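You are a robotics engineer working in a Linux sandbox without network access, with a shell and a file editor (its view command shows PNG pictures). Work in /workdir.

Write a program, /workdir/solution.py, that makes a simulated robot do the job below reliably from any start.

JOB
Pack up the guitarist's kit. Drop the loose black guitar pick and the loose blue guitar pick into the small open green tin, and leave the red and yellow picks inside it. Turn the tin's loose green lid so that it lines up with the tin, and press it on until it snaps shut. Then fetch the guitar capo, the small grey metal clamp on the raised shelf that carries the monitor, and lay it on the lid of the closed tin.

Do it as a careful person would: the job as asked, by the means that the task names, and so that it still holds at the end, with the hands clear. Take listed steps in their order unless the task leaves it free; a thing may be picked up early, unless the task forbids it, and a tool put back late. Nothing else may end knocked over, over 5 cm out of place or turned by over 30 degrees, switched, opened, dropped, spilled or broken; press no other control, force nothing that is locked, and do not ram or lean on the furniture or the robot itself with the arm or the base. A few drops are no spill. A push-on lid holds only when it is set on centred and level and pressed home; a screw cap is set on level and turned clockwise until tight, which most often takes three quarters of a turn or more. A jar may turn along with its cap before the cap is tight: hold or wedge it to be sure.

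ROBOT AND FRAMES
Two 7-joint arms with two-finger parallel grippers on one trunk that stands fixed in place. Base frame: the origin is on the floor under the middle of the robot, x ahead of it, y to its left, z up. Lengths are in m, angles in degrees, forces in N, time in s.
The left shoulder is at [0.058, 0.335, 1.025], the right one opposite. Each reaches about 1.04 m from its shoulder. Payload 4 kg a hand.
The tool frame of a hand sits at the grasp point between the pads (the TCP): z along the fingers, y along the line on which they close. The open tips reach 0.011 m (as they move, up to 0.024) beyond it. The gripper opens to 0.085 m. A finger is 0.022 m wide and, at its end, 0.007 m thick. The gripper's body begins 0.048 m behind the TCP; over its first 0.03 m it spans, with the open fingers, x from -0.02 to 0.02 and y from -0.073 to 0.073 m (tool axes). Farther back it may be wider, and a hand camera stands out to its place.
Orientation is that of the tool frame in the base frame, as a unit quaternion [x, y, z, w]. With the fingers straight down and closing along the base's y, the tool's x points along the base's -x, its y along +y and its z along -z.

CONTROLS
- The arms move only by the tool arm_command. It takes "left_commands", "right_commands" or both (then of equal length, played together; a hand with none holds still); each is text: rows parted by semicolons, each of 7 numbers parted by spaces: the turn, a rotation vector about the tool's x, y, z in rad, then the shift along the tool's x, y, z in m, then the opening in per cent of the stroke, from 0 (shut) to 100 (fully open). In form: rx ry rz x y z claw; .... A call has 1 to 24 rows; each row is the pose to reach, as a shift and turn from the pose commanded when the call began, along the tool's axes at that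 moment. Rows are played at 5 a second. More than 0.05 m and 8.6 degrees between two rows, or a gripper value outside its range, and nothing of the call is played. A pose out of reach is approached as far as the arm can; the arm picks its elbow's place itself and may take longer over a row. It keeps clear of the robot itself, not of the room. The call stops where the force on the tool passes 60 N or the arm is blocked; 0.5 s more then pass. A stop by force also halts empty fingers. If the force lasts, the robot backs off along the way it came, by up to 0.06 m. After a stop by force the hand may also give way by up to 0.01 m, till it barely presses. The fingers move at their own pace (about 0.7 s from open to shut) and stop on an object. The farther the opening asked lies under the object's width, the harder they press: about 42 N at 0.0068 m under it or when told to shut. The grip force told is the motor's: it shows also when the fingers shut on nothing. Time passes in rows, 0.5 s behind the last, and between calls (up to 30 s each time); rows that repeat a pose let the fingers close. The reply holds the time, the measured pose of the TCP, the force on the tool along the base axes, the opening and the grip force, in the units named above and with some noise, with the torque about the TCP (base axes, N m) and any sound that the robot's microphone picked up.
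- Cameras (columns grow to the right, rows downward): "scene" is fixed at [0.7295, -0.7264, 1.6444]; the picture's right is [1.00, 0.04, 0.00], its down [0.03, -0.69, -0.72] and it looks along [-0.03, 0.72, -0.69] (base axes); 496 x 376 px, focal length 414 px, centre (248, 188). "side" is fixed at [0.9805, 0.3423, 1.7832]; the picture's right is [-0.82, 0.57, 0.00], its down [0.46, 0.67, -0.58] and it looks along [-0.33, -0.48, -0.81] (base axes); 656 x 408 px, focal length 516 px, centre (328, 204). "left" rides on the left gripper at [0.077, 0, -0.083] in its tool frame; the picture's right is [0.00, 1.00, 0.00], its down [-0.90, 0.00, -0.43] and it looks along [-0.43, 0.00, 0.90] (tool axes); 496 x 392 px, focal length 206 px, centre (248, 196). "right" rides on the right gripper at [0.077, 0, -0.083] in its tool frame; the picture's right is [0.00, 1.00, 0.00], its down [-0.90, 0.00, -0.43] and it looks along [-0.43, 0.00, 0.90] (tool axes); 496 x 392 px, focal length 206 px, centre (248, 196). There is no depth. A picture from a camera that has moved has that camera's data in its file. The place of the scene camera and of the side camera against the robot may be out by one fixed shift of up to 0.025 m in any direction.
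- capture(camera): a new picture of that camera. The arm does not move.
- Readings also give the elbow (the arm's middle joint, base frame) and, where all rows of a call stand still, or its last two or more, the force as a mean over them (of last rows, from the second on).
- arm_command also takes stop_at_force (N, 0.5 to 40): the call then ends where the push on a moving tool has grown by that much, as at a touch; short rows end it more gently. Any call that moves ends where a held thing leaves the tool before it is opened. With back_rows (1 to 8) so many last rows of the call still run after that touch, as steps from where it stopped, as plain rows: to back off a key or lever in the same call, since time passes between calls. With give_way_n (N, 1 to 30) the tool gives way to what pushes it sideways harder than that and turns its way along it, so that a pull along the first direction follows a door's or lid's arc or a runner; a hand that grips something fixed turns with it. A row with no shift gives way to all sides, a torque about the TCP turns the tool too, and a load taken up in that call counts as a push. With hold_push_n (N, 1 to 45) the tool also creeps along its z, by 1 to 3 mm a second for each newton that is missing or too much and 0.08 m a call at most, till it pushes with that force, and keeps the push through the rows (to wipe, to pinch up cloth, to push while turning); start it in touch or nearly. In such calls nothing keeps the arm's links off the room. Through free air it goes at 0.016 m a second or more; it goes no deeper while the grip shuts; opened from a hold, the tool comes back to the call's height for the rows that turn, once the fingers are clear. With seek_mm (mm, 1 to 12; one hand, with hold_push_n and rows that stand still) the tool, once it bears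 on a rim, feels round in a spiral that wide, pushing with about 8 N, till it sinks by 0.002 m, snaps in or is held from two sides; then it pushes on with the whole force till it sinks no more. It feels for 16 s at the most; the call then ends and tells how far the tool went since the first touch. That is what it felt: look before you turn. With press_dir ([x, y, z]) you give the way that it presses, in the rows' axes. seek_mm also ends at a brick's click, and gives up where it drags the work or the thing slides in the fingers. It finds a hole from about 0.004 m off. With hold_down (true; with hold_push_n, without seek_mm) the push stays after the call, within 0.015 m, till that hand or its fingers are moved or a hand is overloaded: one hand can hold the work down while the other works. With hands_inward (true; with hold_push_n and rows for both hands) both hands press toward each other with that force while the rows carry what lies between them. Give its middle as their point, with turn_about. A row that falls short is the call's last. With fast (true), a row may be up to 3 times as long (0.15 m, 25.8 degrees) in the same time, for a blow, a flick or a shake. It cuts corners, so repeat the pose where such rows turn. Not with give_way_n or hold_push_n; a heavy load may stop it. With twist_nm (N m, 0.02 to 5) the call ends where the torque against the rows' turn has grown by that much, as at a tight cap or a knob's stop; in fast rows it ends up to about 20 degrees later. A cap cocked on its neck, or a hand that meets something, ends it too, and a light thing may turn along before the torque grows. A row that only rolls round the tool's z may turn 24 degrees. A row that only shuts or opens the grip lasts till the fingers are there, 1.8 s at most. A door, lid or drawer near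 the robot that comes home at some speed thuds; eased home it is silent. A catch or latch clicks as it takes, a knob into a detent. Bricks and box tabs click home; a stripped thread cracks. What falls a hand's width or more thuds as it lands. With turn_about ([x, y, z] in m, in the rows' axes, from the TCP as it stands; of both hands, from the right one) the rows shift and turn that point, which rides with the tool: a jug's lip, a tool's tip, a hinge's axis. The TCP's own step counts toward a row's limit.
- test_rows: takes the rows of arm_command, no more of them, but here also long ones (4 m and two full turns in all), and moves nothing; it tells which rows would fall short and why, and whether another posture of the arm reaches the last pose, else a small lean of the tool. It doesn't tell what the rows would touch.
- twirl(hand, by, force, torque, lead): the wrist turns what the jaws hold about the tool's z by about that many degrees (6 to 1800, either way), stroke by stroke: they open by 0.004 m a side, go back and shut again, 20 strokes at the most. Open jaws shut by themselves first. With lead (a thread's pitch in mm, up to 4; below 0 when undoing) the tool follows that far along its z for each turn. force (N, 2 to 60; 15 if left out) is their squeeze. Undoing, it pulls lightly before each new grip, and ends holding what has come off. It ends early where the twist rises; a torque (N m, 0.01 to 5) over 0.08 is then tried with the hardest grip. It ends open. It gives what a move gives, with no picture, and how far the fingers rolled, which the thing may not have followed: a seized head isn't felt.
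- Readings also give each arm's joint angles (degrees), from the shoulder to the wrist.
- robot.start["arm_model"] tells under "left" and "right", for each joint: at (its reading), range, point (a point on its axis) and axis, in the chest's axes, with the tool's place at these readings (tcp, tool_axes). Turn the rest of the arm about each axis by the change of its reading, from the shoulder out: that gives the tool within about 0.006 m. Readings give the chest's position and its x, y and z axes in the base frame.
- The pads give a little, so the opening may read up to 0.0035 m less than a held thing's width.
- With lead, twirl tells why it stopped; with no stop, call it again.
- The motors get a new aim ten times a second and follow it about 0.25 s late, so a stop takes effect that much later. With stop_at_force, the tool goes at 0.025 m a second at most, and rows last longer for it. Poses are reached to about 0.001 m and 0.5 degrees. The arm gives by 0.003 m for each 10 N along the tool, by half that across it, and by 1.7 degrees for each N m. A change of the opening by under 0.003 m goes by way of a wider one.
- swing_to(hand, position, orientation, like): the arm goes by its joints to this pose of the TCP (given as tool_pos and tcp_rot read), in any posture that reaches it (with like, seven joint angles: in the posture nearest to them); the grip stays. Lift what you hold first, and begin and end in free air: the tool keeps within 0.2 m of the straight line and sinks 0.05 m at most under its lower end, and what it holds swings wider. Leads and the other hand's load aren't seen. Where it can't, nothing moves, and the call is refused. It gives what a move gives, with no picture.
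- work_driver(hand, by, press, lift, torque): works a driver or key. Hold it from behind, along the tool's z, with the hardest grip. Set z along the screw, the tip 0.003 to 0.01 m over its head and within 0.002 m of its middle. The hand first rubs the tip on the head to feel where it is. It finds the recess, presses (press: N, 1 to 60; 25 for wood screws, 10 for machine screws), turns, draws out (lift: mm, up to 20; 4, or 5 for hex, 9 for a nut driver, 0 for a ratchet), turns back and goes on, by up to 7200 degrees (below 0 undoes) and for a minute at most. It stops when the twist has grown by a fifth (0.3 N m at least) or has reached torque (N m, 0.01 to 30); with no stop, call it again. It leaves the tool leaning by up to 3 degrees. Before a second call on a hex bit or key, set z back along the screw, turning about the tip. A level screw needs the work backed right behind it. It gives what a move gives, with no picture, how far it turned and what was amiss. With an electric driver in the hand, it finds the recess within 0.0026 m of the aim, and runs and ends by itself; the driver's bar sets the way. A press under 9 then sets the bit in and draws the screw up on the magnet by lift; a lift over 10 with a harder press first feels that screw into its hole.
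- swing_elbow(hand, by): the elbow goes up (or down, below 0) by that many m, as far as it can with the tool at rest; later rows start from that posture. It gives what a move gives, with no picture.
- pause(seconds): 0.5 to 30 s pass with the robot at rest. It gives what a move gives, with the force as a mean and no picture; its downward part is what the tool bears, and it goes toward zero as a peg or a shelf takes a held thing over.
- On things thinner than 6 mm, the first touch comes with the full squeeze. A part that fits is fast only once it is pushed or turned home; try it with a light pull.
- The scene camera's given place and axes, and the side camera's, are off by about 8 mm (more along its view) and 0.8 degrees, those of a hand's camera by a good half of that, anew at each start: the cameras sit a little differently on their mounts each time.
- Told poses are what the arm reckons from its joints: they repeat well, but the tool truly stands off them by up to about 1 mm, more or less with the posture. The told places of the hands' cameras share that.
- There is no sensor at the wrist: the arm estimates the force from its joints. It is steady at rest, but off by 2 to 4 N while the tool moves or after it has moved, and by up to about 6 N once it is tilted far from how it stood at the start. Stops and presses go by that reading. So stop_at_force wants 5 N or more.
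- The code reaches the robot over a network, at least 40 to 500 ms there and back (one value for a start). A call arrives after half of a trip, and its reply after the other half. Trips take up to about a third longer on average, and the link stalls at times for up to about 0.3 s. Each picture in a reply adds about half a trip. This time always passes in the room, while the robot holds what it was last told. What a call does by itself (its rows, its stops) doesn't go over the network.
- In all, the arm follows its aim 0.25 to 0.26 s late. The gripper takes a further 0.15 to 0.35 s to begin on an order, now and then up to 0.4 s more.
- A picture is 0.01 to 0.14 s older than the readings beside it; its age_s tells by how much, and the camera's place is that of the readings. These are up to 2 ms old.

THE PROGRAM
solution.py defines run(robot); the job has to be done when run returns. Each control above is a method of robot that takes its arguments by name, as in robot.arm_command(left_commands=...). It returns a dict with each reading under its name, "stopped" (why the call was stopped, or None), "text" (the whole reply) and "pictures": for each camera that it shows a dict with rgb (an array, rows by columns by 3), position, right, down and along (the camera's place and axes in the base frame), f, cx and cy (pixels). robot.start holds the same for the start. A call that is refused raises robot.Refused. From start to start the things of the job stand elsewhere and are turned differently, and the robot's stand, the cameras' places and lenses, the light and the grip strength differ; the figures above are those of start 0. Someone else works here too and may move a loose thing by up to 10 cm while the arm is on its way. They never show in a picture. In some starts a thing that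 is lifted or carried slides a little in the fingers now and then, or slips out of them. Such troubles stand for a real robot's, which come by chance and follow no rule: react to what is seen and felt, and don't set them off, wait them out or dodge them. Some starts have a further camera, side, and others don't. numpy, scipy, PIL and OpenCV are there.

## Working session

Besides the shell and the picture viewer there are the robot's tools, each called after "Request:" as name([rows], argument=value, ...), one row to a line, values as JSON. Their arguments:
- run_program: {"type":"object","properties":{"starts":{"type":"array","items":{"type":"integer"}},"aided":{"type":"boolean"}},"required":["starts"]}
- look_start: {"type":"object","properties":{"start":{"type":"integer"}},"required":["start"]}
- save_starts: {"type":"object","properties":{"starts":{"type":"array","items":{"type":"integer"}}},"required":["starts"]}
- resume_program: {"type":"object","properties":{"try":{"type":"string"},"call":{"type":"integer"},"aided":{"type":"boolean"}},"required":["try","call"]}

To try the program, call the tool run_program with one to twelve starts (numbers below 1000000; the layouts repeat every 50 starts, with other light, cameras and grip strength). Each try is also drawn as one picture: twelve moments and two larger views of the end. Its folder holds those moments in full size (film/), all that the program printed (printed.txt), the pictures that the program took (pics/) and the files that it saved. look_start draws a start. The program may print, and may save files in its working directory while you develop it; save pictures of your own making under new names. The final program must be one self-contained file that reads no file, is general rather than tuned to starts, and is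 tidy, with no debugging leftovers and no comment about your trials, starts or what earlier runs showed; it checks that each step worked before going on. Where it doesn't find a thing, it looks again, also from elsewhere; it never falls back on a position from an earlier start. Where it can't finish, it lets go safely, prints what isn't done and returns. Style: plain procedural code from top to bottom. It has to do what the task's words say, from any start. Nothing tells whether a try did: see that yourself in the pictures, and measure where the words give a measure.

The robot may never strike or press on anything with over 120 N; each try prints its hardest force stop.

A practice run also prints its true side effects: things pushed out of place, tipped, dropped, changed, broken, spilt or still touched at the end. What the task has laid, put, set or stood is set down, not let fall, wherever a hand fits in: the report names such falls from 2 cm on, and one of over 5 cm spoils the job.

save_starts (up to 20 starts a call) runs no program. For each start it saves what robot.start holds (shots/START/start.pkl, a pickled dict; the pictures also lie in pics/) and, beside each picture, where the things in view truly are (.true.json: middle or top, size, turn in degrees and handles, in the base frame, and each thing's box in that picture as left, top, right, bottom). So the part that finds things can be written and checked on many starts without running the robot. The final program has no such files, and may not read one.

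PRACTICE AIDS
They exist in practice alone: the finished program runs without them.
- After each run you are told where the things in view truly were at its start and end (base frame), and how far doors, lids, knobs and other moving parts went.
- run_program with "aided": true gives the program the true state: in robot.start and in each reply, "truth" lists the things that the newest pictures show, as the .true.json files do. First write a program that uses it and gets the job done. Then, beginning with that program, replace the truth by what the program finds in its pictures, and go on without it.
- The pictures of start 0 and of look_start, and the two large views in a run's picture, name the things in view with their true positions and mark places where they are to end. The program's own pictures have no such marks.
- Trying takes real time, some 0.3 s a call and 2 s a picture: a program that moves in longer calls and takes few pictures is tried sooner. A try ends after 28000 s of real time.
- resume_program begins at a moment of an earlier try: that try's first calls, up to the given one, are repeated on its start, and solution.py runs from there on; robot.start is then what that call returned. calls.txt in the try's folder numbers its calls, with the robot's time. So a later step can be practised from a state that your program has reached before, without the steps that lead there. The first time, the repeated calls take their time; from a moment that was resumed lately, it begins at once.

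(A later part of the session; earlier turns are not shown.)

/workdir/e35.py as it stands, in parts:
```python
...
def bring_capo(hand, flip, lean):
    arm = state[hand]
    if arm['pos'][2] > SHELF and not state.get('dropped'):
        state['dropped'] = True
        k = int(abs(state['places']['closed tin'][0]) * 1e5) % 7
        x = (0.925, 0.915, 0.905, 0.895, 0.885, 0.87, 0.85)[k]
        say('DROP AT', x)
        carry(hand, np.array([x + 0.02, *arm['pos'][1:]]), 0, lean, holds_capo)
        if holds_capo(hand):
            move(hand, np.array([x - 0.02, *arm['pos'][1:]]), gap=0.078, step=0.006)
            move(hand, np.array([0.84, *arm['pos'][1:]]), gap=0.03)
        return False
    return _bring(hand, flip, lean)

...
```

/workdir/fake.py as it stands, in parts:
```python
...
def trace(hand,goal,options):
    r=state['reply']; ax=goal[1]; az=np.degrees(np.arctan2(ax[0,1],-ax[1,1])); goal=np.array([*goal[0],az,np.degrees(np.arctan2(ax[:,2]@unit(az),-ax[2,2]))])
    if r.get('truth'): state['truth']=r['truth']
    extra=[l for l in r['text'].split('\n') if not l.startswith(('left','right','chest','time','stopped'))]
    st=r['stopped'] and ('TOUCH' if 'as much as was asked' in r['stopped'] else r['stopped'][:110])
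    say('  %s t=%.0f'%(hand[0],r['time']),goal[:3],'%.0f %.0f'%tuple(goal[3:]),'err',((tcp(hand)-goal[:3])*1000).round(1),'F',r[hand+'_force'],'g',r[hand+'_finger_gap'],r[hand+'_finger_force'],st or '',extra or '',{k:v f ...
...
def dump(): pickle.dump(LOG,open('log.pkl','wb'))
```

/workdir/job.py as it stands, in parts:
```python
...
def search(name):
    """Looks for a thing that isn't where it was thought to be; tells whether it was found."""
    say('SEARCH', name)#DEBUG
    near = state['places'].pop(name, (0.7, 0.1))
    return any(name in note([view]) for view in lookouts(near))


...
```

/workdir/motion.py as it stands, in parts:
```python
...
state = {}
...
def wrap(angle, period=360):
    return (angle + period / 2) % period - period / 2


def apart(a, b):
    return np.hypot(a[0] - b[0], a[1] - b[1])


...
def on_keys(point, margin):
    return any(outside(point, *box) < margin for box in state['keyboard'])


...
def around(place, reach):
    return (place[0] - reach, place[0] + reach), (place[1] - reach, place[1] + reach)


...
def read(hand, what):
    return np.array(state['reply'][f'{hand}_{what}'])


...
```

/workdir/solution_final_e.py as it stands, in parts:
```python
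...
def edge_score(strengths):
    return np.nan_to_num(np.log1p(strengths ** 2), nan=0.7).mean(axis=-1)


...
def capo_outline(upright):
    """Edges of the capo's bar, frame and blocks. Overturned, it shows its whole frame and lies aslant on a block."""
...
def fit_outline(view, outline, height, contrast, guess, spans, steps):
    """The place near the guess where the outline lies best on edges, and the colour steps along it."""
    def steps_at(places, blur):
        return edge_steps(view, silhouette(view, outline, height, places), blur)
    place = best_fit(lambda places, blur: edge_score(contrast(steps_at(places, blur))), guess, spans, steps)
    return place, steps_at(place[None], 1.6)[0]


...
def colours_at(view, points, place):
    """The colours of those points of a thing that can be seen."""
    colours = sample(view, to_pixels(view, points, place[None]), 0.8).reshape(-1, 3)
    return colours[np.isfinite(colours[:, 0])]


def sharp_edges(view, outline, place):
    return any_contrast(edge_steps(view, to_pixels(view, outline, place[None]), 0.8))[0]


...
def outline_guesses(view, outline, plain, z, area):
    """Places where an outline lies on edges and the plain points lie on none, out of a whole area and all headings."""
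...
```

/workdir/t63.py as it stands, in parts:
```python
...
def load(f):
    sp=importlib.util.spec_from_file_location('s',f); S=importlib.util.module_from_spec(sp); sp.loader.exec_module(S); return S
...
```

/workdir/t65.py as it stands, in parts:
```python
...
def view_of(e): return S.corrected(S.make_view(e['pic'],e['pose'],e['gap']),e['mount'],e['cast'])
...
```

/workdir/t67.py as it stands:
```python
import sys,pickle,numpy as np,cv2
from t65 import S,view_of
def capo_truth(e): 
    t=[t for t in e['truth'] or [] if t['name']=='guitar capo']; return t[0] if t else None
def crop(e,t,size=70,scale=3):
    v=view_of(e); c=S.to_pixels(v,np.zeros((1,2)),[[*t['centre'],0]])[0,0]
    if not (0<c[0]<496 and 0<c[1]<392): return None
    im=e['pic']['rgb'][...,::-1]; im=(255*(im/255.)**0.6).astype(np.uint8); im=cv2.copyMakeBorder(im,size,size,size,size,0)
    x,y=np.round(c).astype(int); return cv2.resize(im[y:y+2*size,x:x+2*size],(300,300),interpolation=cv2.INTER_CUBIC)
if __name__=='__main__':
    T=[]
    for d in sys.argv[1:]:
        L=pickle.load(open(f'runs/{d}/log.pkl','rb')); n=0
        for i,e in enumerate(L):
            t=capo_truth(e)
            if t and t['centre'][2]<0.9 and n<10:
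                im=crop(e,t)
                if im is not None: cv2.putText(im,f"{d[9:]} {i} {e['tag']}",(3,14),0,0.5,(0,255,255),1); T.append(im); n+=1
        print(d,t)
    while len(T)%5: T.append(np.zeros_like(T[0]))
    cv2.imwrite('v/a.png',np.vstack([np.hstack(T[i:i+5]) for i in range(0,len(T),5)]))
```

View /workdir/v/a.png

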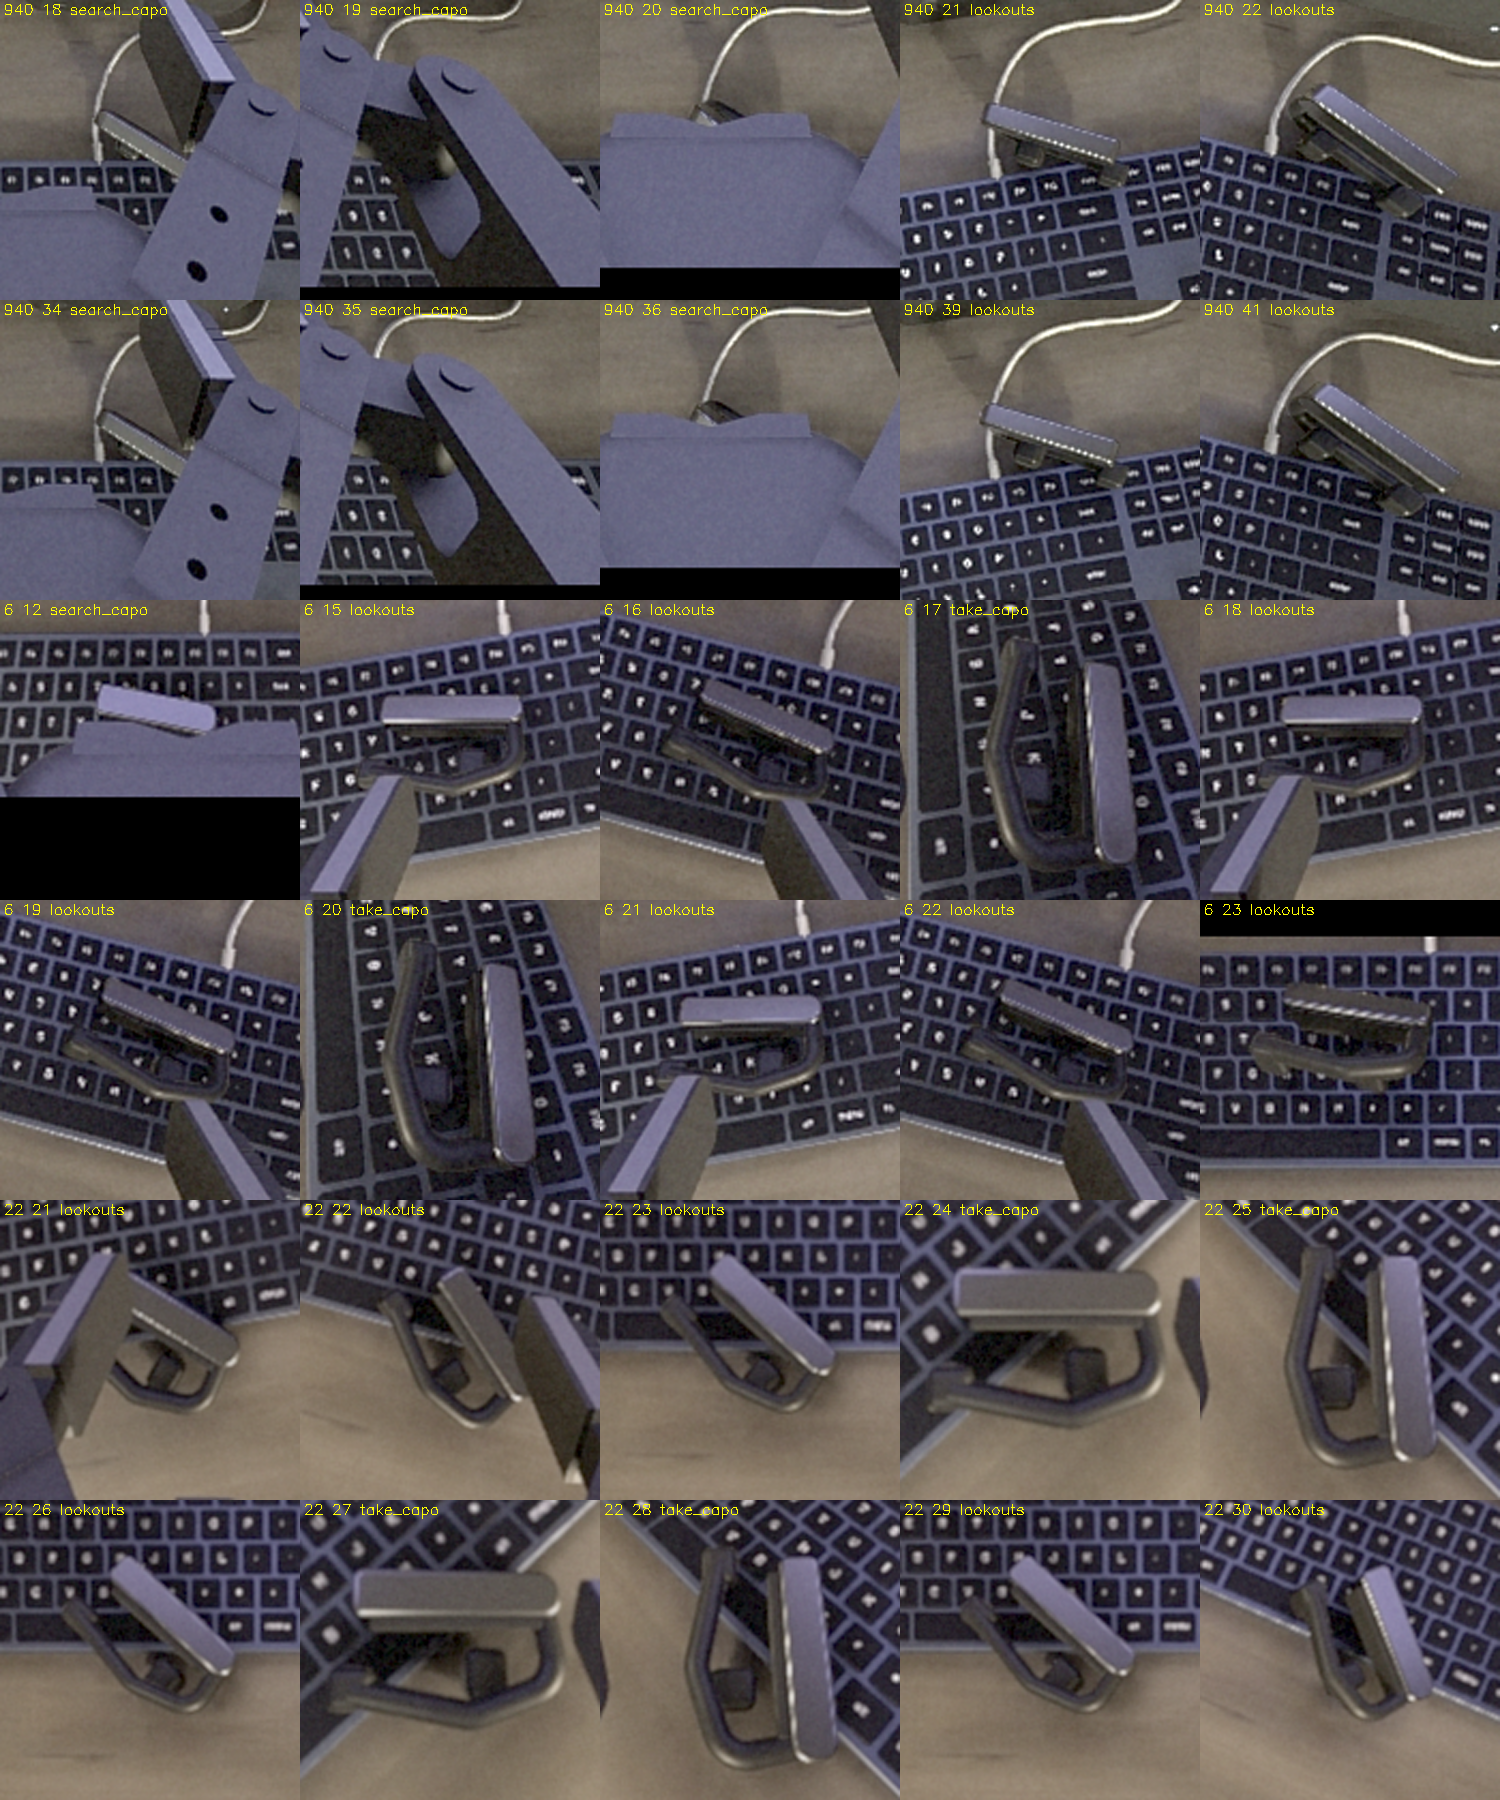

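```bash
cd /workdir; cat > t68.py <<'EOF'
import sys,pickle,numpy as np,cv2,re
from t65 import S,view_of
from t67 import capo_truth
def setup(d):
    m=re.search(r'KEYBOARD \[\(array\(\[ *([-\d.]+) *, *([-\d.]+).*float64\(([\d.]+)',open(f'runs/{d}/trace.txt').read())
    S.state.update(keyboard=[(np.array([float(m[1]),float(m[2]),0.829,0]),(float(m[3]),0.44))] if m else [],no_capo=[],places={'closed tin':np.array([0.6,0.2,0.842,0])})
def cands(view,z,area):
    bar = np.array([(across - S.CAPO_MIDDLE, along) for across in (-0.003, 0, 0.003) for along in np.linspace(-0.028, 0.028, 29)])
    dim = np.median(view['image'][..., 0]) - 0.6
    for upright in (True, False):
        outline = S.capo_outline(upright)
        lever = np.linspace((0.0165, 0, -0.006), (0.0125, 0.028, -0.006), 15) * (1 if upright else [1, -1, -1.2])
        for guess in S.outline_guesses(view, outline, bar[29:58:2], z, area):
            place, _ = S.fit_outline(view, outline, 0, S.any_contrast, guess, (0.004, 0.004, 0, 4), (0.002, 0.002, 1, 2))
            colours, on_lever = S.colours_at(view, bar, place), S.colours_at(view, lever, place)
            if len(colours) < 40 or len(on_lever) < 4: continue
            grey = np.median(colours, axis=0)
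            yield dict(place=place,up=upright,q=float(S.edge_score(np.minimum(S.sharp_edges(view, outline, place), 3))),rough=float(np.percentile(abs(np.diff(colours[:, 0])), 80)),lever=float(abs(np.diff(on_lever[:, 0])).mean()),bright=float(grey[0]-dim),leverblue=float(np.median(on_lever[:, 2])),g=float(grey[1]),b=float(grey[2]))
if __name__=='__main__':
    for a in sys.argv[1:]:
        d,ii=a.split(':'); L=pickle.load(open(f'runs/{d}/log.pkl','rb')); setup(d)
        for i in map(int,ii.split(',')):
            e=L[i]; v=view_of(e); t=capo_truth(e); print(d,i,t['centre'],t['yaw']+90)
            for z in (0.836,0.845):
                cs=[c for c in cands(v,z,S.around(t['centre'],0.12)) if S.apart(c['place'],t['centre'])<0.012]
                for c in sorted(cs,key=lambda c:-c['q'])[:3]: print('   ',c['place'],{k:round(x,2) for k,x in c.items() if k!='place'})
EOF
python3 t68.py 111_start6:15,17,20,23 111_start22:23,24,25,28
```

```text
111_start6 15 [0.753, -0.285, 0.84] -9.0
    [  0.756   -0.2862   0.836  169.6875] {'up': 0, 'q': 1.91, 'rough': 0.02, 'lever': 0.16, 'bright': 1.1, 'leverblue': 0.2, 'g': -0.07, 'b': 0.31}
    [  0.7562  -0.2814   0.836  171.75  ] {'up': 1, 'q': 1.8, 'rough': 0.02, 'lever': 0.04, 'bright': 1.1, 'leverblue': 0.23, 'g': -0.07, 'b': 0.31}
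    [  0.7532  -0.2882   0.845  171.0625] {'up': 0, 'q': 1.89, 'rough': 0.02, 'lever': 0.03, 'bright': 1.12, 'leverblue': 0.19, 'g': -0.07, 'b': 0.3}
    [  0.7544  -0.2852   0.845  170.625 ] {'up': 1, 'q': 1.8, 'rough': 0.02, 'lever': 0.04, 'bright': 1.1, 'leverblue': 0.19, 'g': -0.07, 'b': 0.31}
111_start6 17 [0.753, -0.285, 0.84] -9.0
    [  0.7552  -0.2816   0.836  171.4375] {'up': 1, 'q': 1.78, 'rough': 0.03, 'lever': 0.1, 'bright': 0.88, 'leverblue': 0.24, 'g': -0.09, 'b': 0.3}
    [  0.7545  -0.2866   0.836  169.5625] {'up': 0, 'q': 1.76, 'rough': 0.04, 'lever': 0.06, 'bright': 0.86, 'leverblue': 0.24, 'g': -0.09, 'b': 0.3}
    [  0.752   -0.2891   0.845  170.375 ] {'up': 0, 'q': 1.92, 'rough': 0.05, 'lever': 0.04, 'bright': 0.88, 'leverblue': 0.23, 'g': -0.09, 'b': 0.3}
    [  0.7529  -0.2869   0.845  170.4375] {'up': 1, 'q': 1.81, 'rough': 0.04, 'lever': 0.07, 'bright': 0.87, 'leverblue': 0.25, 'g': -0.08, 'b': 0.3}
111_start6 20 [0.753, -0.285, 0.84] -9.0
    [  0.7549  -0.2816   0.836  171.25  ] {'up': 1, 'q': 1.83, 'rough': 0.03, 'lever': 0.09, 'bright': 0.86, 'leverblue': 0.26, 'g': -0.09, 'b': 0.3}
    [  0.7546  -0.2866   0.836  169.5625] {'up': 0, 'q': 1.83, 'rough': 0.04, 'lever': 0.08, 'bright': 0.85, 'leverblue': 0.21, 'g': -0.09, 'b': 0.3}
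    [  0.7528  -0.2864   0.845  170.1875] {'up': 1, 'q': 1.92, 'rough': 0.04, 'lever': 0.07, 'bright': 0.86, 'leverblue': 0.25, 'g': -0.09, 'b': 0.3}
    [  0.7517  -0.2892   0.845  170.375 ] {'up': 0, 'q': 1.83, 'rough': 0.05, 'lever': 0.03, 'bright': 0.87, 'leverblue': 0.24, 'g': -0.08, 'b': 0.3}
111_start6 23 [0.753, -0.285, 0.84] -9.0
    [  0.7604  -0.2889   0.836  171.3125] {'up': 1, 'q': 2.04, 'rough': 0.11, 'lever': 0.23, 'bright': 0.22, 'leverblue': -0.13, 'g': -0.1, 'b': 0.03}
    [  0.748   -0.2753   0.836  171.625 ] {'up': 0, 'q': 1.95, 'rough': 0.14, 'lever': 0.29, 'bright': -0.66, 'leverblue': 0.26, 'g': -0.08, 'b': -0.11}
    [  0.759   -0.2879   0.836  168.75  ] {'up': 0, 'q': 1.95, 'rough': 0.16, 'lever': 0.03, 'bright': 0.23, 'leverblue': 0.07, 'g': -0.09, 'b': 0.07}
    [  0.7532  -0.2929   0.845  172.125 ] {'up': 1, 'q': 2.02, 'rough': 0.13, 'lever': 0.28, 'bright': 0.22, 'leverblue': -0.02, 'g': -0.1, 'b': 0.02}
    [  0.7498  -0.2898   0.845  171.375 ] {'up': 0, 'q': 1.7, 'rough': 0.2, 'lever': 0.04, 'bright': 0.25, 'leverblue': -0.13, 'g': -0.09, 'b': 0.05}
111_start22 23 [0.695, -0.268, 0.834] -42.0
    [  0.7029  -0.2646   0.836  138.1875] {'up': 1, 'q': 1.72, 'rough': 0.02, 'lever': 0.12, 'bright': 1.02, 'leverblue': 0.05, 'g': -0.06, 'b': 0.34}
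    [  0.7029  -0.2646   0.836  138.3125] {'up': 1, 'q': 1.71, 'rough': 0.02, 'lever': 0.12, 'bright': 1.01, 'leverblue': 0.05, 'g': -0.06, 'b': 0.34}
    [  0.7011  -0.2664   0.836  138.625 ] {'up': 0, 'q': 1.67, 'rough': 0.02, 'lever': 0.03, 'bright': 1.0, 'leverblue': 0.24, 'g': -0.06, 'b': 0.34}
    [  0.6976  -0.2685   0.845  138.75  ] {'up': 0, 'q': 1.75, 'rough': 0.02, 'lever': 0.03, 'bright': 1.01, 'leverblue': 0.13, 'g': -0.06, 'b': 0.34}
    [  0.6972  -0.2696   0.845  138.1875] {'up': 1, 'q': 1.61, 'rough': 0.02, 'lever': 0.13, 'bright': 1.01, 'leverblue': 0.18, 'g': -0.06, 'b': 0.34}
    [  0.6969  -0.2697   0.845  138.6875] {'up': 1, 'q': 1.61, 'rough': 0.02, 'lever': 0.12, 'bright': 1.01, 'leverblue': 0.17, 'g': -0.06, 'b': 0.34}
111_start22 24 [0.695, -0.268, 0.834] -42.0
    [  0.6957  -0.2712   0.836  136.375 ] {'up': 0, 'q': 1.49, 'rough': 0.03, 'lever': 0.12, 'bright': 0.53, 'leverblue': -0.06, 'g': -0.09, 'b': -0.03}
    [  0.695   -0.2708   0.836  138.5   ] {'up': 1, 'q': 1.42, 'rough': 0.02, 'lever': 0.21, 'bright': 0.53, 'leverblue': -0.03, 'g': -0.09, 'b': -0.03}
    [  0.6954  -0.2685   0.845  135.6875] {'up': 0, 'q': 1.67, 'rough': 0.03, 'lever': 0.02, 'bright': 0.52, 'leverblue': 0.13, 'g': -0.09, 'b': -0.03}
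    [  0.6939  -0.2688   0.845  139.375 ] {'up': 1, 'q': 1.43, 'rough': 0.03, 'lever': 0.08, 'bright': 0.52, 'leverblue': 0.27, 'g': -0.09, 'b': -0.04}
111_start22 25 [0.695, -0.268, 0.834] -42.0
    [  0.7001  -0.2659   0.836  136.25  ] {'up': 1, 'q': 1.63, 'rough': 0.03, 'lever': 0.16, 'bright': 0.85, 'leverblue': 0.05, 'g': -0.07, 'b': 0.28}
    [  0.6986  -0.2671   0.836  137.3125] {'up': 0, 'q': 1.43, 'rough': 0.03, 'lever': 0.06, 'bright': 0.81, 'leverblue': 0.25, 'g': -0.07, 'b': 0.28}
    [  0.6932  -0.2709   0.845  136.5   ] {'up': 0, 'q': 1.69, 'rough': 0.03, 'lever': 0.02, 'bright': 0.8, 'leverblue': 0.23, 'g': -0.07, 'b': 0.27}
    [  0.6942  -0.2686   0.845  136.375 ] {'up': 1, 'q': 1.49, 'rough': 0.03, 'lever': 0.08, 'bright': 0.79, 'leverblue': 0.2, 'g': -0.07, 'b': 0.27}
111_start22 28 [0.695, -0.268, 0.834] -42.0
    [  0.7022  -0.2636   0.836  137.    ] {'up': 1, 'q': 1.68, 'rough': 0.03, 'lever': 0.14, 'bright': 0.85, 'leverblue': -0.02, 'g': -0.07, 'b': 0.3}
    [  0.6986  -0.2671   0.836  137.625 ] {'up': 0, 'q': 1.51, 'rough': 0.03, 'lever': 0.07, 'bright': 0.8, 'leverblue': 0.29, 'g': -0.07, 'b': 0.28}
    [  0.6932  -0.2709   0.845  136.5   ] {'up': 0, 'q': 1.71, 'rough': 0.03, 'lever': 0.02, 'bright': 0.76, 'leverblue': 0.24, 'g': -0.07, 'b': 0.27}
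    [  0.6945  -0.2683   0.845  136.5   ] {'up': 1, 'q': 1.41, 'rough': 0.03, 'lever': 0.09, 'bright': 0.77, 'leverblue': 0.22, 'g': -0.07, 'b': 0.28}
```

```bash
cd /workdir; nproc; cat > t69.py <<'EOF'
import sys,pickle,numpy as np,cv2,glob,os
os.environ['OMP_NUM_THREADS']='1'
from t65 import S,view_of
from t67 import capo_truth
from t68 import setup
cv2.setNumThreads(1)
def jobs():
    out=[]
    for f in sorted(glob.glob('runs/*/log.pkl')):
        d=f.split('/')[1]
        if int(d[:3])<60: continue
        try: L=pickle.load(open(f,'rb'))
        except Exception: continue
        seen=set()
        for i,e in enumerate(L):
            t=capo_truth(e) if e.get('truth') else None
            low=t is not None and t['centre'][2]<0.9 and t['centre'][1]<-0.08
            key=(e['hand'],tuple(np.round(e['pose'][0],2)),tuple(t['centre']) if t else None)
            if key in seen or e.get('mount') is None or e['pose'][0][2]>0.99: continue
            seen.add(key)
            if e['tag'] in('lookouts','take_capo') and e['pose'][0][1]<0.0 and e.get('truth'): out.append((d,i,bool(low)))
    return out
if __name__=='__main__':
    J=jobs(); pickle.dump(J,open('jobs69.pkl','wb')); print(len(J),sum(j[2] for j in J),len({j[0] for j in J}))
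EOF
time python3 t69.py
```

```text
2
178 81 41
real	0m3.494s
user	0m0.552s
sys	0m1.341s
```

```bash
cd /workdir; cat > t70.py <<'EOF'
import os
os.environ['OMP_NUM_THREADS']='1'; os.environ['OPENBLAS_NUM_THREADS']='1'
import sys,pickle,numpy as np,cv2,itertools
from multiprocessing import Pool
from t65 import S,view_of
from t67 import capo_truth
from t68 import setup,cands
cv2.setNumThreads(1)
def work(a):
    d,ii=a; L=pickle.load(open(f'runs/{d}/log.pkl','rb')); setup(d); out=[]
    for i in ii:
        e=L[i]; v=view_of(e); t=capo_truth(e)
        area=S.WHOLE_DESK if e['tag']=='lookouts' else S.around(e['pose'][0]+0.03*np.append(e['pose'][1][:2,2],0),0.12)
        for z in (0.836,0.845):
            for c in cands(v,z,area):
                if c['q']>1.35 and S.on_keys(c['place'],0.01): out.append(dict(c,d=d,i=i,truth=t,tag=e['tag']))
    return out
if __name__=='__main__':
    J=pickle.load(open('jobs69.pkl','rb'))
    G=[(d,[j[1] for j in g]) for d,g in itertools.groupby(J,key=lambda j:j[0])]
    with Pool(2) as p: R=sum(p.map(work,G,1),[])
    pickle.dump(R,open('c70.pkl','wb')); print(len(R))
EOF
time python3 t70.py
```

```text
8241
real	3m55.608s
user	6m34.296s
sys	0m38.590s
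```

```bash
cd /workdir; cat > t71.py <<'EOF'
import pickle,numpy as np,itertools,cv2
from t65 import S,view_of
R=pickle.load(open('c70.pkl','rb'))
def label(c):
    t=c['truth']
    if t is None or t['centre'][2]>0.9 or S.apart(c['place'],t['centre'])>0.06: return 'neg'
    up=t['tilt']<60
    head=t['yaw']+90+(0 if up else 180)
    if S.apart(c['place'],t['centre'])<0.012 and abs(S.wrap(c['place'][3]-head))<12: return 'pos' if up==bool(c['up']) else 'flipped'
    return 'near'
for c in R: c['label']=label(c)
base=lambda c: c['q']>1.52 and c['rough']<0.2 and -0.2<c['g']<0.01 and c['b']>-0.3
cur=lambda c: base(c) and c['lever']<0.123 and c['bright']>0 and c['leverblue']<=0.15
def show(name,rule):
    views={}
    for c in R: views.setdefault((c['d'],c['i']),[]).append(c)
    tally={}
    for k,cs in views.items():
        has=any(c['label']=='pos' for c in cs)
        ok=[c for c in cs if rule(c)]
        b=max(ok,key=lambda c:c['q']+0.1*c['up'])['label'] if ok else 'none'
        tally.setdefault((has,b),[]).append(k)
    print(name,{k:len(v) for k,v in sorted(tally.items())}); return tally
if __name__=='__main__':
    show('current',cur)
    for br,ro in itertools.product((0.4,0.5,0.6,0.7),(0.06,0.08,0.12)):
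        show(f'or bright>{br} rough<{ro}',lambda c: base(c) and c['lever']<0.123 and c['bright']>0 and (c['leverblue']<=0.15 or c['bright']>br and c['rough']<ro))
    neg=[c for c in R if c['label']=='neg' and base(c) and c['lever']<0.123 and c['bright']>0.3]
    print(len(neg))
    for c in sorted(neg,key=lambda c:c['rough'])[:25]: print(c['d'],c['i'],c['place'],{k:round(c[k],2) for k in ('up','q','rough','lever','bright','leverblue','g','b')})
EOF
python3 t71.py
```

```text
current {(False, 'near'): 2, (False, 'neg'): 1, (False, 'none'): 122, (True, 'flipped'): 5, (True, 'near'): 1, (True, 'none'): 8, (True, 'pos'): 14}
or bright>0.4 rough<0.06 {(False, 'near'): 2, (False, 'neg'): 46, (False, 'none'): 77, (True, 'flipped'): 5, (True, 'near'): 4, (True, 'neg'): 5, (True, 'none'): 1, (True, 'pos'): 13}
or bright>0.4 rough<0.08 {(False, 'near'): 2, (False, 'neg'): 46, (False, 'none'): 77, (True, 'flipped'): 5, (True, 'near'): 4, (True, 'neg'): 5, (True, 'none'): 1, (True, 'pos'): 13}
or bright>0.4 rough<0.12 {(False, 'near'): 2, (False, 'neg'): 46, (False, 'none'): 77, (True, 'flipped'): 5, (True, 'near'): 4, (True, 'neg'): 5, (True, 'none'): 1, (True, 'pos'): 13}
or bright>0.5 rough<0.06 {(False, 'near'): 2, (False, 'neg'): 24, (False, 'none'): 99, (True, 'flipped'): 5, (True, 'near'): 4, (True, 'neg'): 4, (True, 'none'): 2, (True, 'pos'): 13}
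or bright>0.5 rough<0.08 {(False, 'near'): 2, (False, 'neg'): 24, (False, 'none'): 99, (True, 'flipped'): 5, (True, 'near'): 4, (True, 'neg'): 4, (True, 'none'): 2, (True, 'pos'): 13}
or bright>0.5 rough<0.12 {(False, 'near'): 2, (False, 'neg'): 24, (False, 'none'): 99, (True, 'flipped'): 5, (True, 'near'): 4, (True, 'neg'): 4, (True, 'none'): 2, (True, 'pos'): 13}
or bright>0.6 rough<0.06 {(False, 'near'): 2, (False, 'neg'): 19, (False, 'none'): 104, (True, 'flipped'): 5, (True, 'near'): 4, (True, 'neg'): 1, (True, 'none'): 4, (True, 'pos'): 14}
or bright>0.6 rough<0.08 {(False, 'near'): 2, (False, 'neg'): 19, (False, 'none'): 104, (True, 'flipped'): 5, (True, 'near'): 4, (True, 'neg'): 1, (True, 'none'): 4, (True, 'pos'): 14}
or bright>0.6 rough<0.12 {(False, 'near'): 2, (False, 'neg'): 19, (False, 'none'): 104, (True, 'flipped'): 5, (True, 'near'): 4, (True, 'neg'): 1, (True, 'none'): 4, (True, 'pos'): 14}
or bright>0.7 rough<0.06 {(False, 'near'): 2, (False, 'neg'): 5, (False, 'none'): 118, (True, 'flipped'): 5, (True, 'near'): 2, (True, 'none'): 5, (True, 'pos'): 16}
or bright>0.7 rough<0.08 {(False, 'near'): 2, (False, 'neg'): 6, (False, 'none'): 117, (True, 'flipped'): 5, (True, 'near'): 2, (True, 'neg'): 1, (True, 'none'): 4, (True, 'pos'): 16}
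or bright>0.7 rough<0.12 {(False, 'near'): 2, (False, 'neg'): 6, (False, 'none'): 117, (True, 'flipped'): 5, (True, 'near'): 2, (True, 'neg'): 1, (True, 'none'): 4, (True, 'pos'): 16}
100
111_start22 39 [  0.7837  -0.1829   0.845  180.125 ] {'up': 1, 'q': 1.52, 'rough': 0.01, 'lever': 0.1, 'bright': 0.48, 'leverblue': 0.42, 'g': -0.14, 'b': -0.08}
071_start162 9 [ 0.7169 -0.258   0.836   0.25  ] {'up': 0, 'q': 1.53, 'rough': 0.02, 'lever': 0.12, 'bright': 0.64, 'leverblue': 0.23, 'g': -0.15, 'b': -0.17}
075_start158 8 [ 0.7076 -0.1998  0.845   0.    ] {'up': 1, 'q': 1.56, 'rough': 0.02, 'lever': 0.09, 'bright': 0.43, 'leverblue': 0.27, 'g': -0.15, 'b': -0.14}
111_start8 16 [  0.7918  -0.4026   0.836  179.1875] {'up': 1, 'q': 1.55, 'rough': 0.02, 'lever': 0.03, 'bright': 0.42, 'leverblue': 0.27, 'g': -0.15, 'b': -0.06}
064_start113 8 [ 0.7161 -0.192   0.845  -0.25  ] {'up': 1, 'q': 1.6, 'rough': 0.02, 'lever': 0.04, 'bright': 0.69, 'leverblue': 0.2, 'g': -0.12, 'b': -0.15}
111_start22 30 [  0.7793  -0.1746   0.845  179.    ] {'up': 1, 'q': 1.54, 'rough': 0.02, 'lever': 0.12, 'bright': 0.41, 'leverblue': 0.42, 'g': -0.14, 'b': -0.16}
067_start72 9 [ 0.7076 -0.1499  0.845  -0.875 ] {'up': 1, 'q': 1.57, 'rough': 0.02, 'lever': 0.11, 'bright': 0.5, 'leverblue': 0.22, 'g': -0.14, 'b': -0.14}
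111_start940 25 [ 0.716  -0.1944  0.845  -0.4375] {'up': 1, 'q': 1.62, 'rough': 0.02, 'lever': 0.06, 'bright': 0.64, 'leverblue': 0.19, 'g': -0.13, 'b': -0.17}
111_start8 16 [  0.7884  -0.3902   0.845  180.875 ] {'up': 1, 'q': 1.59, 'rough': 0.02, 'lever': 0.08, 'bright': 0.43, 'leverblue': 0.28, 'g': -0.15, 'b': -0.03}
111_start22 35 [  0.7937  -0.3568   0.836  178.625 ] {'up': 1, 'q': 1.59, 'rough': 0.02, 'lever': 0.06, 'bright': 0.53, 'leverblue': 0.28, 'g': -0.15, 'b': -0.03}
075_start158 8 [ 0.7118 -0.2058  0.836   0.0625] {'up': 1, 'q': 1.57, 'rough': 0.02, 'lever': 0.1, 'bright': 0.41, 'leverblue': 0.27, 'g': -0.13, 'b': -0.11}
111_start940 11 [ 0.711  -0.2051  0.836   0.4375] {'up': 1, 'q': 1.65, 'rough': 0.02, 'lever': 0.12, 'bright': 0.4, 'leverblue': 0.22, 'g': -0.12, 'b': -0.11}
060_start75 34 [  0.7875  -0.1901   0.836  177.5   ] {'up': 1, 'q': 1.53, 'rough': 0.02, 'lever': 0.12, 'bright': 0.41, 'leverblue': 0.39, 'g': -0.13, 'b': -0.15}
111_start22 30 [  0.7794  -0.2445   0.845  178.0625] {'up': 1, 'q': 1.54, 'rough': 0.02, 'lever': 0.11, 'bright': 0.38, 'leverblue': 0.41, 'g': -0.14, 'b': -0.11}
068_start72 19 [  0.7791  -0.2736   0.845  178.375 ] {'up': 1, 'q': 1.58, 'rough': 0.02, 'lever': 0.11, 'bright': 0.39, 'leverblue': 0.41, 'g': -0.15, 'b': -0.11}
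067_start72 9 [ 0.7125 -0.1551  0.836   0.125 ] {'up': 1, 'q': 1.59, 'rough': 0.02, 'lever': 0.12, 'bright': 0.48, 'leverblue': 0.22, 'g': -0.12, 'b': -0.11}
068_start72 19 [  0.7316  -0.1334   0.845  270.875 ] {'up': 1, 'q': 1.55, 'rough': 0.02, 'lever': 0.12, 'bright': 0.49, 'leverblue': 0.4, 'g': -0.13, 'b': -0.03}
061_start79 35 [ 0.7102 -0.1849  0.836   2.875 ] {'up': 0, 'q': 1.53, 'rough': 0.03, 'lever': 0.11, 'bright': 0.5, 'leverblue': 0.32, 'g': -0.15, 'b': -0.15}
111_start22 35 [  0.791   -0.3523   0.845  179.1875] {'up': 1, 'q': 1.69, 'rough': 0.03, 'lever': 0.06, 'bright': 0.53, 'leverblue': 0.31, 'g': -0.15, 'b': -0.05}
067_start72 26 [  0.7793  -0.2788   0.845  177.625 ] {'up': 1, 'q': 1.67, 'rough': 0.03, 'lever': 0.11, 'bright': 0.39, 'leverblue': 0.41, 'g': -0.15, 'b': -0.1}
068_start72 19 [  0.7385  -0.1313   0.836  269.8125] {'up': 1, 'q': 1.57, 'rough': 0.03, 'lever': 0.08, 'bright': 0.48, 'leverblue': 0.4, 'g': -0.13, 'b': -0.02}
111_start22 10 [  0.7391  -0.1318   0.836  269.3125] {'up': 1, 'q': 1.56, 'rough': 0.03, 'lever': 0.09, 'bright': 0.42, 'leverblue': 0.43, 'g': -0.13, 'b': -0.05}
111_start22 23 [  0.7466  -0.414    0.836  270.25  ] {'up': 0, 'q': 1.61, 'rough': 0.03, 'lever': 0.08, 'bright': 0.87, 'leverblue': 0.49, 'g': 0.0, 'b': 0.48}
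067_start72 26 [  0.7391  -0.1323   0.836  269.625 ] {'up': 1, 'q': 1.58, 'rough': 0.03, 'lever': 0.08, 'bright': 0.5, 'leverblue': 0.4, 'g': -0.13, 'b': -0.04}
086_start3 19 [ 0.7155 -0.2283  0.845  -0.3125] {'up': 0, 'q': 1.55, 'rough': 0.03, 'lever': 0.12, 'bright': 0.7, 'leverblue': 0.24, 'g': -0.15, 'b': -0.19}
```

```bash
cd /workdir; cat > t72.py <<'EOF'
from t71 import *
keys=('up','q','rough','lever','bright','leverblue','g','b')
neg=[c for c in R if c['label'] in('neg',) and base(c) and c['lever']<0.123 and c['bright']>0.2 and c['b']>0.0 and c['rough']<0.15]
for c in neg[:30]: print(c['d'],c['i'],c['place'],{k:round(c[k],2) for k in keys})
print()
for (d,i),cs in itertools.groupby([c for c in R if c['label'] in('pos',)],key=lambda c:(c['d'],c['i'])):
    c=max(cs,key=lambda c:c['q']); print(d,i,c['tag'],{k:round(c[k],2) for k in keys},cur(c))
new=lambda c: base(c) and c['lever']<0.123 and c['bright']>0 and (c['leverblue']<=0.15 or c['bright']>0.5 and c['rough']<0.07 and 0.1<c['b'] and c['g']<-0.03)
t=show('new',new); print({k:v for k,v in t.items() if k not in((False,'none'),(True,'pos'))})
EOF
python3 t72.py
```

```text
061_start79 30 [  0.7931  -0.3563   0.845  179.625 ] {'up': 1, 'q': 1.52, 'rough': 0.03, 'lever': 0.03, 'bright': 0.65, 'leverblue': 0.28, 'g': -0.14, 'b': 0.02}
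064_start85 20 [ 0.7124 -0.1571  0.836   1.75  ] {'up': 1, 'q': 1.52, 'rough': 0.03, 'lever': 0.11, 'bright': 0.62, 'leverblue': 0.29, 'g': -0.07, 'b': 0.0}
064_start85 45 [  0.7948  -0.3541   0.836  178.1875] {'up': 1, 'q': 1.54, 'rough': 0.04, 'lever': 0.06, 'bright': 0.67, 'leverblue': 0.26, 'g': -0.14, 'b': 0.0}
085_start6 22 [  0.7919  -0.2711   0.836  179.6875] {'up': 1, 'q': 1.59, 'rough': 0.03, 'lever': 0.12, 'bright': 0.32, 'leverblue': 0.24, 'g': -0.14, 'b': 0.01}
085_start6 22 [  0.7853  -0.2616   0.845  179.3125] {'up': 0, 'q': 1.56, 'rough': 0.06, 'lever': 0.12, 'bright': 0.27, 'leverblue': 0.24, 'g': -0.11, 'b': 0.13}
085_start6 25 [  0.7414  -0.1323   0.836  269.625 ] {'up': 0, 'q': 1.53, 'rough': 0.03, 'lever': 0.12, 'bright': 0.42, 'leverblue': 0.39, 'g': -0.11, 'b': 0.06}
085_start6 41 [  0.7658  -0.4123   0.836  269.5625] {'up': 0, 'q': 1.68, 'rough': 0.06, 'lever': 0.09, 'bright': 0.83, 'leverblue': 0.48, 'g': 0.0, 'b': 0.48}
085_start6 77 [  0.7926  -0.3551   0.845  179.875 ] {'up': 1, 'q': 1.62, 'rough': 0.04, 'lever': 0.05, 'bright': 0.64, 'leverblue': 0.29, 'g': -0.14, 'b': 0.02}
106_start838 36 [  0.789   -0.3469   0.845  180.75  ] {'up': 1, 'q': 1.61, 'rough': 0.04, 'lever': 0.12, 'bright': 0.52, 'leverblue': 0.32, 'g': -0.14, 'b': 0.0}
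106_start838 37 [  0.738   -0.1334   0.836  270.1875] {'up': 1, 'q': 1.66, 'rough': 0.03, 'lever': 0.12, 'bright': 0.46, 'leverblue': 0.43, 'g': -0.12, 'b': 0.02}
106_start838 41 [ 0.7699 -0.3722  0.836  89.3125] {'up': 1, 'q': 1.7, 'rough': 0.06, 'lever': 0.12, 'bright': 0.83, 'leverblue': 0.27, 'g': 0.0, 'b': 0.38}
106_start838 41 [  0.7917  -0.3561   0.845  179.5625] {'up': 1, 'q': 1.69, 'rough': 0.04, 'lever': 0.06, 'bright': 0.68, 'leverblue': 0.33, 'g': -0.14, 'b': 0.04}
106_start838 43 [  0.7629  -0.4128   0.836  269.5   ] {'up': 0, 'q': 1.69, 'rough': 0.04, 'lever': 0.06, 'bright': 0.82, 'leverblue': 0.47, 'g': 0.0, 'b': 0.48}
110_start927 9 [  0.7924  -0.3562   0.845  180.0625] {'up': 1, 'q': 1.56, 'rough': 0.03, 'lever': 0.05, 'bright': 0.65, 'leverblue': 0.28, 'g': -0.14, 'b': 0.02}
110_start927 10 [  0.7925  -0.3563   0.845  179.4375] {'up': 1, 'q': 1.6, 'rough': 0.04, 'lever': 0.03, 'bright': 0.66, 'leverblue': 0.28, 'g': -0.14, 'b': 0.03}
111_start1 15 [  0.7924  -0.355    0.845  179.375 ] {'up': 1, 'q': 1.54, 'rough': 0.03, 'lever': 0.05, 'bright': 0.61, 'leverblue': 0.25, 'g': -0.14, 'b': 0.01}
111_start14 17 [  0.7407  -0.132    0.836  270.125 ] {'up': 0, 'q': 1.53, 'rough': 0.03, 'lever': 0.1, 'bright': 0.43, 'leverblue': 0.39, 'g': -0.11, 'b': 0.05}
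111_start22 10 [  0.7427  -0.135    0.836  274.25  ] {'up': 0, 'q': 1.55, 'rough': 0.05, 'lever': 0.12, 'bright': 0.39, 'leverblue': 0.41, 'g': -0.06, 'b': 0.28}
111_start22 21 [ 0.7505 -0.5006  0.845  89.8125] {'up': 1, 'q': 2.06, 'rough': 0.06, 'lever': 0.11, 'bright': 0.21, 'leverblue': 0.22, 'g': -0.13, 'b': 0.03}
111_start22 21 [  0.7924  -0.3573   0.845  179.6875] {'up': 1, 'q': 1.67, 'rough': 0.03, 'lever': 0.08, 'bright': 0.69, 'leverblue': 0.3, 'g': -0.14, 'b': 0.02}
111_start22 23 [  0.7644  -0.4138   0.836  269.6875] {'up': 0, 'q': 1.67, 'rough': 0.04, 'lever': 0.06, 'bright': 0.8, 'leverblue': 0.48, 'g': 0.0, 'b': 0.48}
111_start22 23 [  0.7466  -0.414    0.836  270.25  ] {'up': 0, 'q': 1.61, 'rough': 0.03, 'lever': 0.08, 'bright': 0.87, 'leverblue': 0.49, 'g': 0.0, 'b': 0.48}
111_start22 30 [ 0.7102 -0.1594  0.836   2.875 ] {'up': 1, 'q': 1.54, 'rough': 0.03, 'lever': 0.11, 'bright': 0.52, 'leverblue': 0.31, 'g': -0.07, 'b': 0.0}
111_start22 32 [  0.7702  -0.4128   0.836  269.125 ] {'up': 0, 'q': 1.55, 'rough': 0.07, 'lever': 0.1, 'bright': 0.84, 'leverblue': 0.31, 'g': -0.0, 'b': 0.37}
111_start22 32 [ 0.7507 -0.5005  0.845  89.8125] {'up': 1, 'q': 2.03, 'rough': 0.05, 'lever': 0.11, 'bright': 0.21, 'leverblue': 0.21, 'g': -0.13, 'b': 0.02}
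111_start22 32 [  0.7927  -0.3575   0.845  179.8125] {'up': 1, 'q': 1.64, 'rough': 0.03, 'lever': 0.08, 'bright': 0.68, 'leverblue': 0.25, 'g': -0.14, 'b': 0.01}
111_start22 36 [  0.7649  -0.4136   0.836  270.    ] {'up': 0, 'q': 1.64, 'rough': 0.03, 'lever': 0.08, 'bright': 0.81, 'leverblue': 0.48, 'g': 0.01, 'b': 0.48}
111_start3 18 [ 0.6973 -0.3272  0.845   0.8125] {'up': 1, 'q': 1.57, 'rough': 0.03, 'lever': 0.11, 'bright': 0.8, 'leverblue': 0.43, 'g': -0.03, 'b': 0.03}
111_start6 15 [  0.7929  -0.3547   0.845  180.    ] {'up': 1, 'q': 1.67, 'rough': 0.04, 'lever': 0.06, 'bright': 0.63, 'leverblue': 0.29, 'g': -0.14, 'b': 0.02}
111_start6 23 [  0.7652  -0.4121   0.836  269.375 ] {'up': 0, 'q': 1.7, 'rough': 0.04, 'lever': 0.07, 'bright': 0.85, 'leverblue': 0.47, 'g': 0.0, 'b': 0.47}

062_start72 13 lookouts {'up': 1, 'q': 2.03, 'rough': 0.03, 'lever': 0.06, 'bright': 0.76, 'leverblue': -0.01, 'g': -0.06, 'b': 0.17} True
062_start72 14 take_capo {'up': 1, 'q': 1.92, 'rough': 0.03, 'lever': 0.06, 'bright': 0.58, 'leverblue': -0.05, 'g': -0.08, 'b': 0.12} True
111_start1 15 lookouts {'up': 1, 'q': 2.03, 'rough': 0.01, 'lever': 0.03, 'bright': 0.49, 'leverblue': -0.07, 'g': -0.08, 'b': -0.01} True
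111_start1 16 take_capo {'up': 1, 'q': 1.92, 'rough': 0.02, 'lever': 0.05, 'bright': 0.44, 'leverblue': -0.06, 'g': -0.07, 'b': -0.05} True
111_start14 15 lookouts {'up': 0, 'q': 2.0, 'rough': 0.02, 'lever': 0.04, 'bright': 0.81, 'leverblue': 0.01, 'g': -0.06, 'b': 0.1} True
111_start14 16 take_capo {'up': 0, 'q': 1.97, 'rough': 0.04, 'lever': 0.03, 'bright': 0.89, 'leverblue': 0.08, 'g': -0.07, 'b': 0.1} True
111_start19 15 lookouts {'up': 0, 'q': 1.99, 'rough': 0.03, 'lever': 0.02, 'bright': 0.87, 'leverblue': -0.13, 'g': -0.09, 'b': -0.16} True
111_start19 16 take_capo {'up': 0, 'q': 1.97, 'rough': 0.04, 'lever': 0.04, 'bright': 0.54, 'leverblue': -0.15, 'g': -0.09, 'b': -0.19} True
111_start22 22 lookouts {'up': 0, 'q': 1.66, 'rough': 0.03, 'lever': 0.17, 'bright': 0.43, 'leverblue': -0.03, 'g': -0.09, 'b': -0.01} False
111_start22 23 lookouts {'up': 0, 'q': 1.75, 'rough': 0.02, 'lever': 0.03, 'bright': 1.01, 'leverblue': 0.13, 'g': -0.06, 'b': 0.34} True
111_start22 24 take_capo {'up': 0, 'q': 1.67, 'rough': 0.02, 'lever': 0.02, 'bright': 0.52, 'leverblue': 0.13, 'g': -0.09, 'b': -0.03} True
111_start22 25 take_capo {'up': 0, 'q': 1.71, 'rough': 0.03, 'lever': 0.02, 'bright': 0.8, 'leverblue': 0.23, 'g': -0.07, 'b': 0.27} False
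111_start22 27 take_capo {'up': 0, 'q': 1.73, 'rough': 0.03, 'lever': 0.03, 'bright': 0.52, 'leverblue': 0.1, 'g': -0.08, 'b': -0.04} True
111_start22 30 lookouts {'up': 0, 'q': 1.48, 'rough': 0.03, 'lever': 0.2, 'bright': 0.99, 'leverblue': 0.34, 'g': -0.05, 'b': 0.37} False
111_start22 32 lookouts {'up': 0, 'q': 1.54, 'rough': 0.02, 'lever': 0.01, 'bright': 0.64, 'leverblue': 0.21, 'g': -0.07, 'b': -0.03} False
111_start22 33 lookouts {'up': 0, 'q': 1.51, 'rough': 0.08, 'lever': 0.03, 'bright': 0.2, 'leverblue': 0.01, 'g': -0.08, 'b': -0.11} False
111_start22 35 lookouts {'up': 0, 'q': 1.67, 'rough': 0.03, 'lever': 0.16, 'bright': 0.42, 'leverblue': -0.02, 'g': -0.09, 'b': -0.02} False
111_start22 36 lookouts {'up': 0, 'q': 1.88, 'rough': 0.02, 'lever': 0.02, 'bright': 0.96, 'leverblue': 0.17, 'g': -0.06, 'b': 0.32} False
111_start22 37 lookouts {'up': 0, 'q': 1.47, 'rough': 0.03, 'lever': 0.21, 'bright': 0.99, 'leverblue': 0.28, 'g': -0.05, 'b': 0.36} False
111_start22 39 lookouts {'up': 0, 'q': 1.57, 'rough': 0.07, 'lever': 0.02, 'bright': -0.16, 'leverblue': -0.13, 'g': -0.09, 'b': -0.16} False
111_start22 41 take_capo {'up': 0, 'q': 1.48, 'rough': 0.02, 'lever': 0.04, 'bright': 0.54, 'leverblue': 0.04, 'g': -0.09, 'b': -0.06} False
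111_start6 15 lookouts {'up': 0, 'q': 1.98, 'rough': 0.02, 'lever': 0.1, 'bright': 1.1, 'leverblue': 0.23, 'g': -0.07, 'b': 0.31} False
111_start6 16 lookouts {'up': 0, 'q': 1.94, 'rough': 0.04, 'lever': 0.03, 'bright': 0.66, 'leverblue': -0.01, 'g': -0.09, 'b': 0.27} True
111_start6 17 take_capo {'up': 0, 'q': 1.91, 'rough': 0.05, 'lever': 0.04, 'bright': 0.88, 'leverblue': 0.24, 'g': -0.08, 'b': 0.3} False
111_start6 22 lookouts {'up': 0, 'q': 1.92, 'rough': 0.03, 'lever': 0.03, 'bright': 0.66, 'leverblue': 0.0, 'g': -0.09, 'b': 0.26} True
111_start6 23 lookouts {'up': 0, 'q': 1.97, 'rough': 0.15, 'lever': 0.29, 'bright': -0.66, 'leverblue': 0.34, 'g': -0.08, 'b': -0.12} False
111_start6 24 lookouts {'up': 0, 'q': 1.95, 'rough': 0.08, 'lever': 0.03, 'bright': -0.53, 'leverblue': -0.13, 'g': -0.09, 'b': 0.03} False
111_start6 25 lookouts {'up': 0, 'q': 1.41, 'rough': 0.21, 'lever': 0.12, 'bright': 0.11, 'leverblue': -0.16, 'g': -0.1, 'b': 0.08} False
new {(False, 'near'): 2, (False, 'neg'): 1, (False, 'none'): 122, (True, 'flipped'): 5, (True, 'near'): 4, (True, 'none'): 5, (True, 'pos'): 14}
{(False, 'neg'): [('111_start19', 17)], (True, 'none'): [('111_start22', 22), ('111_start22', 32), ('111_start22', 41), ('111_start6', 24), ('111_start6', 25)], (True, 'flipped'): [('111_start22', 23), ('111_start22', 30), ('111_start22', 37), ('111_start22', 39), ('111_start6', 17)], (True, 'near'): [('111_start22', 33), ('111_start6', 15), ('111_start6', 16), ('111_start6', 22)], (False, 'near'): [('111_start22', 40), ('111_start3', 16)]}
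```

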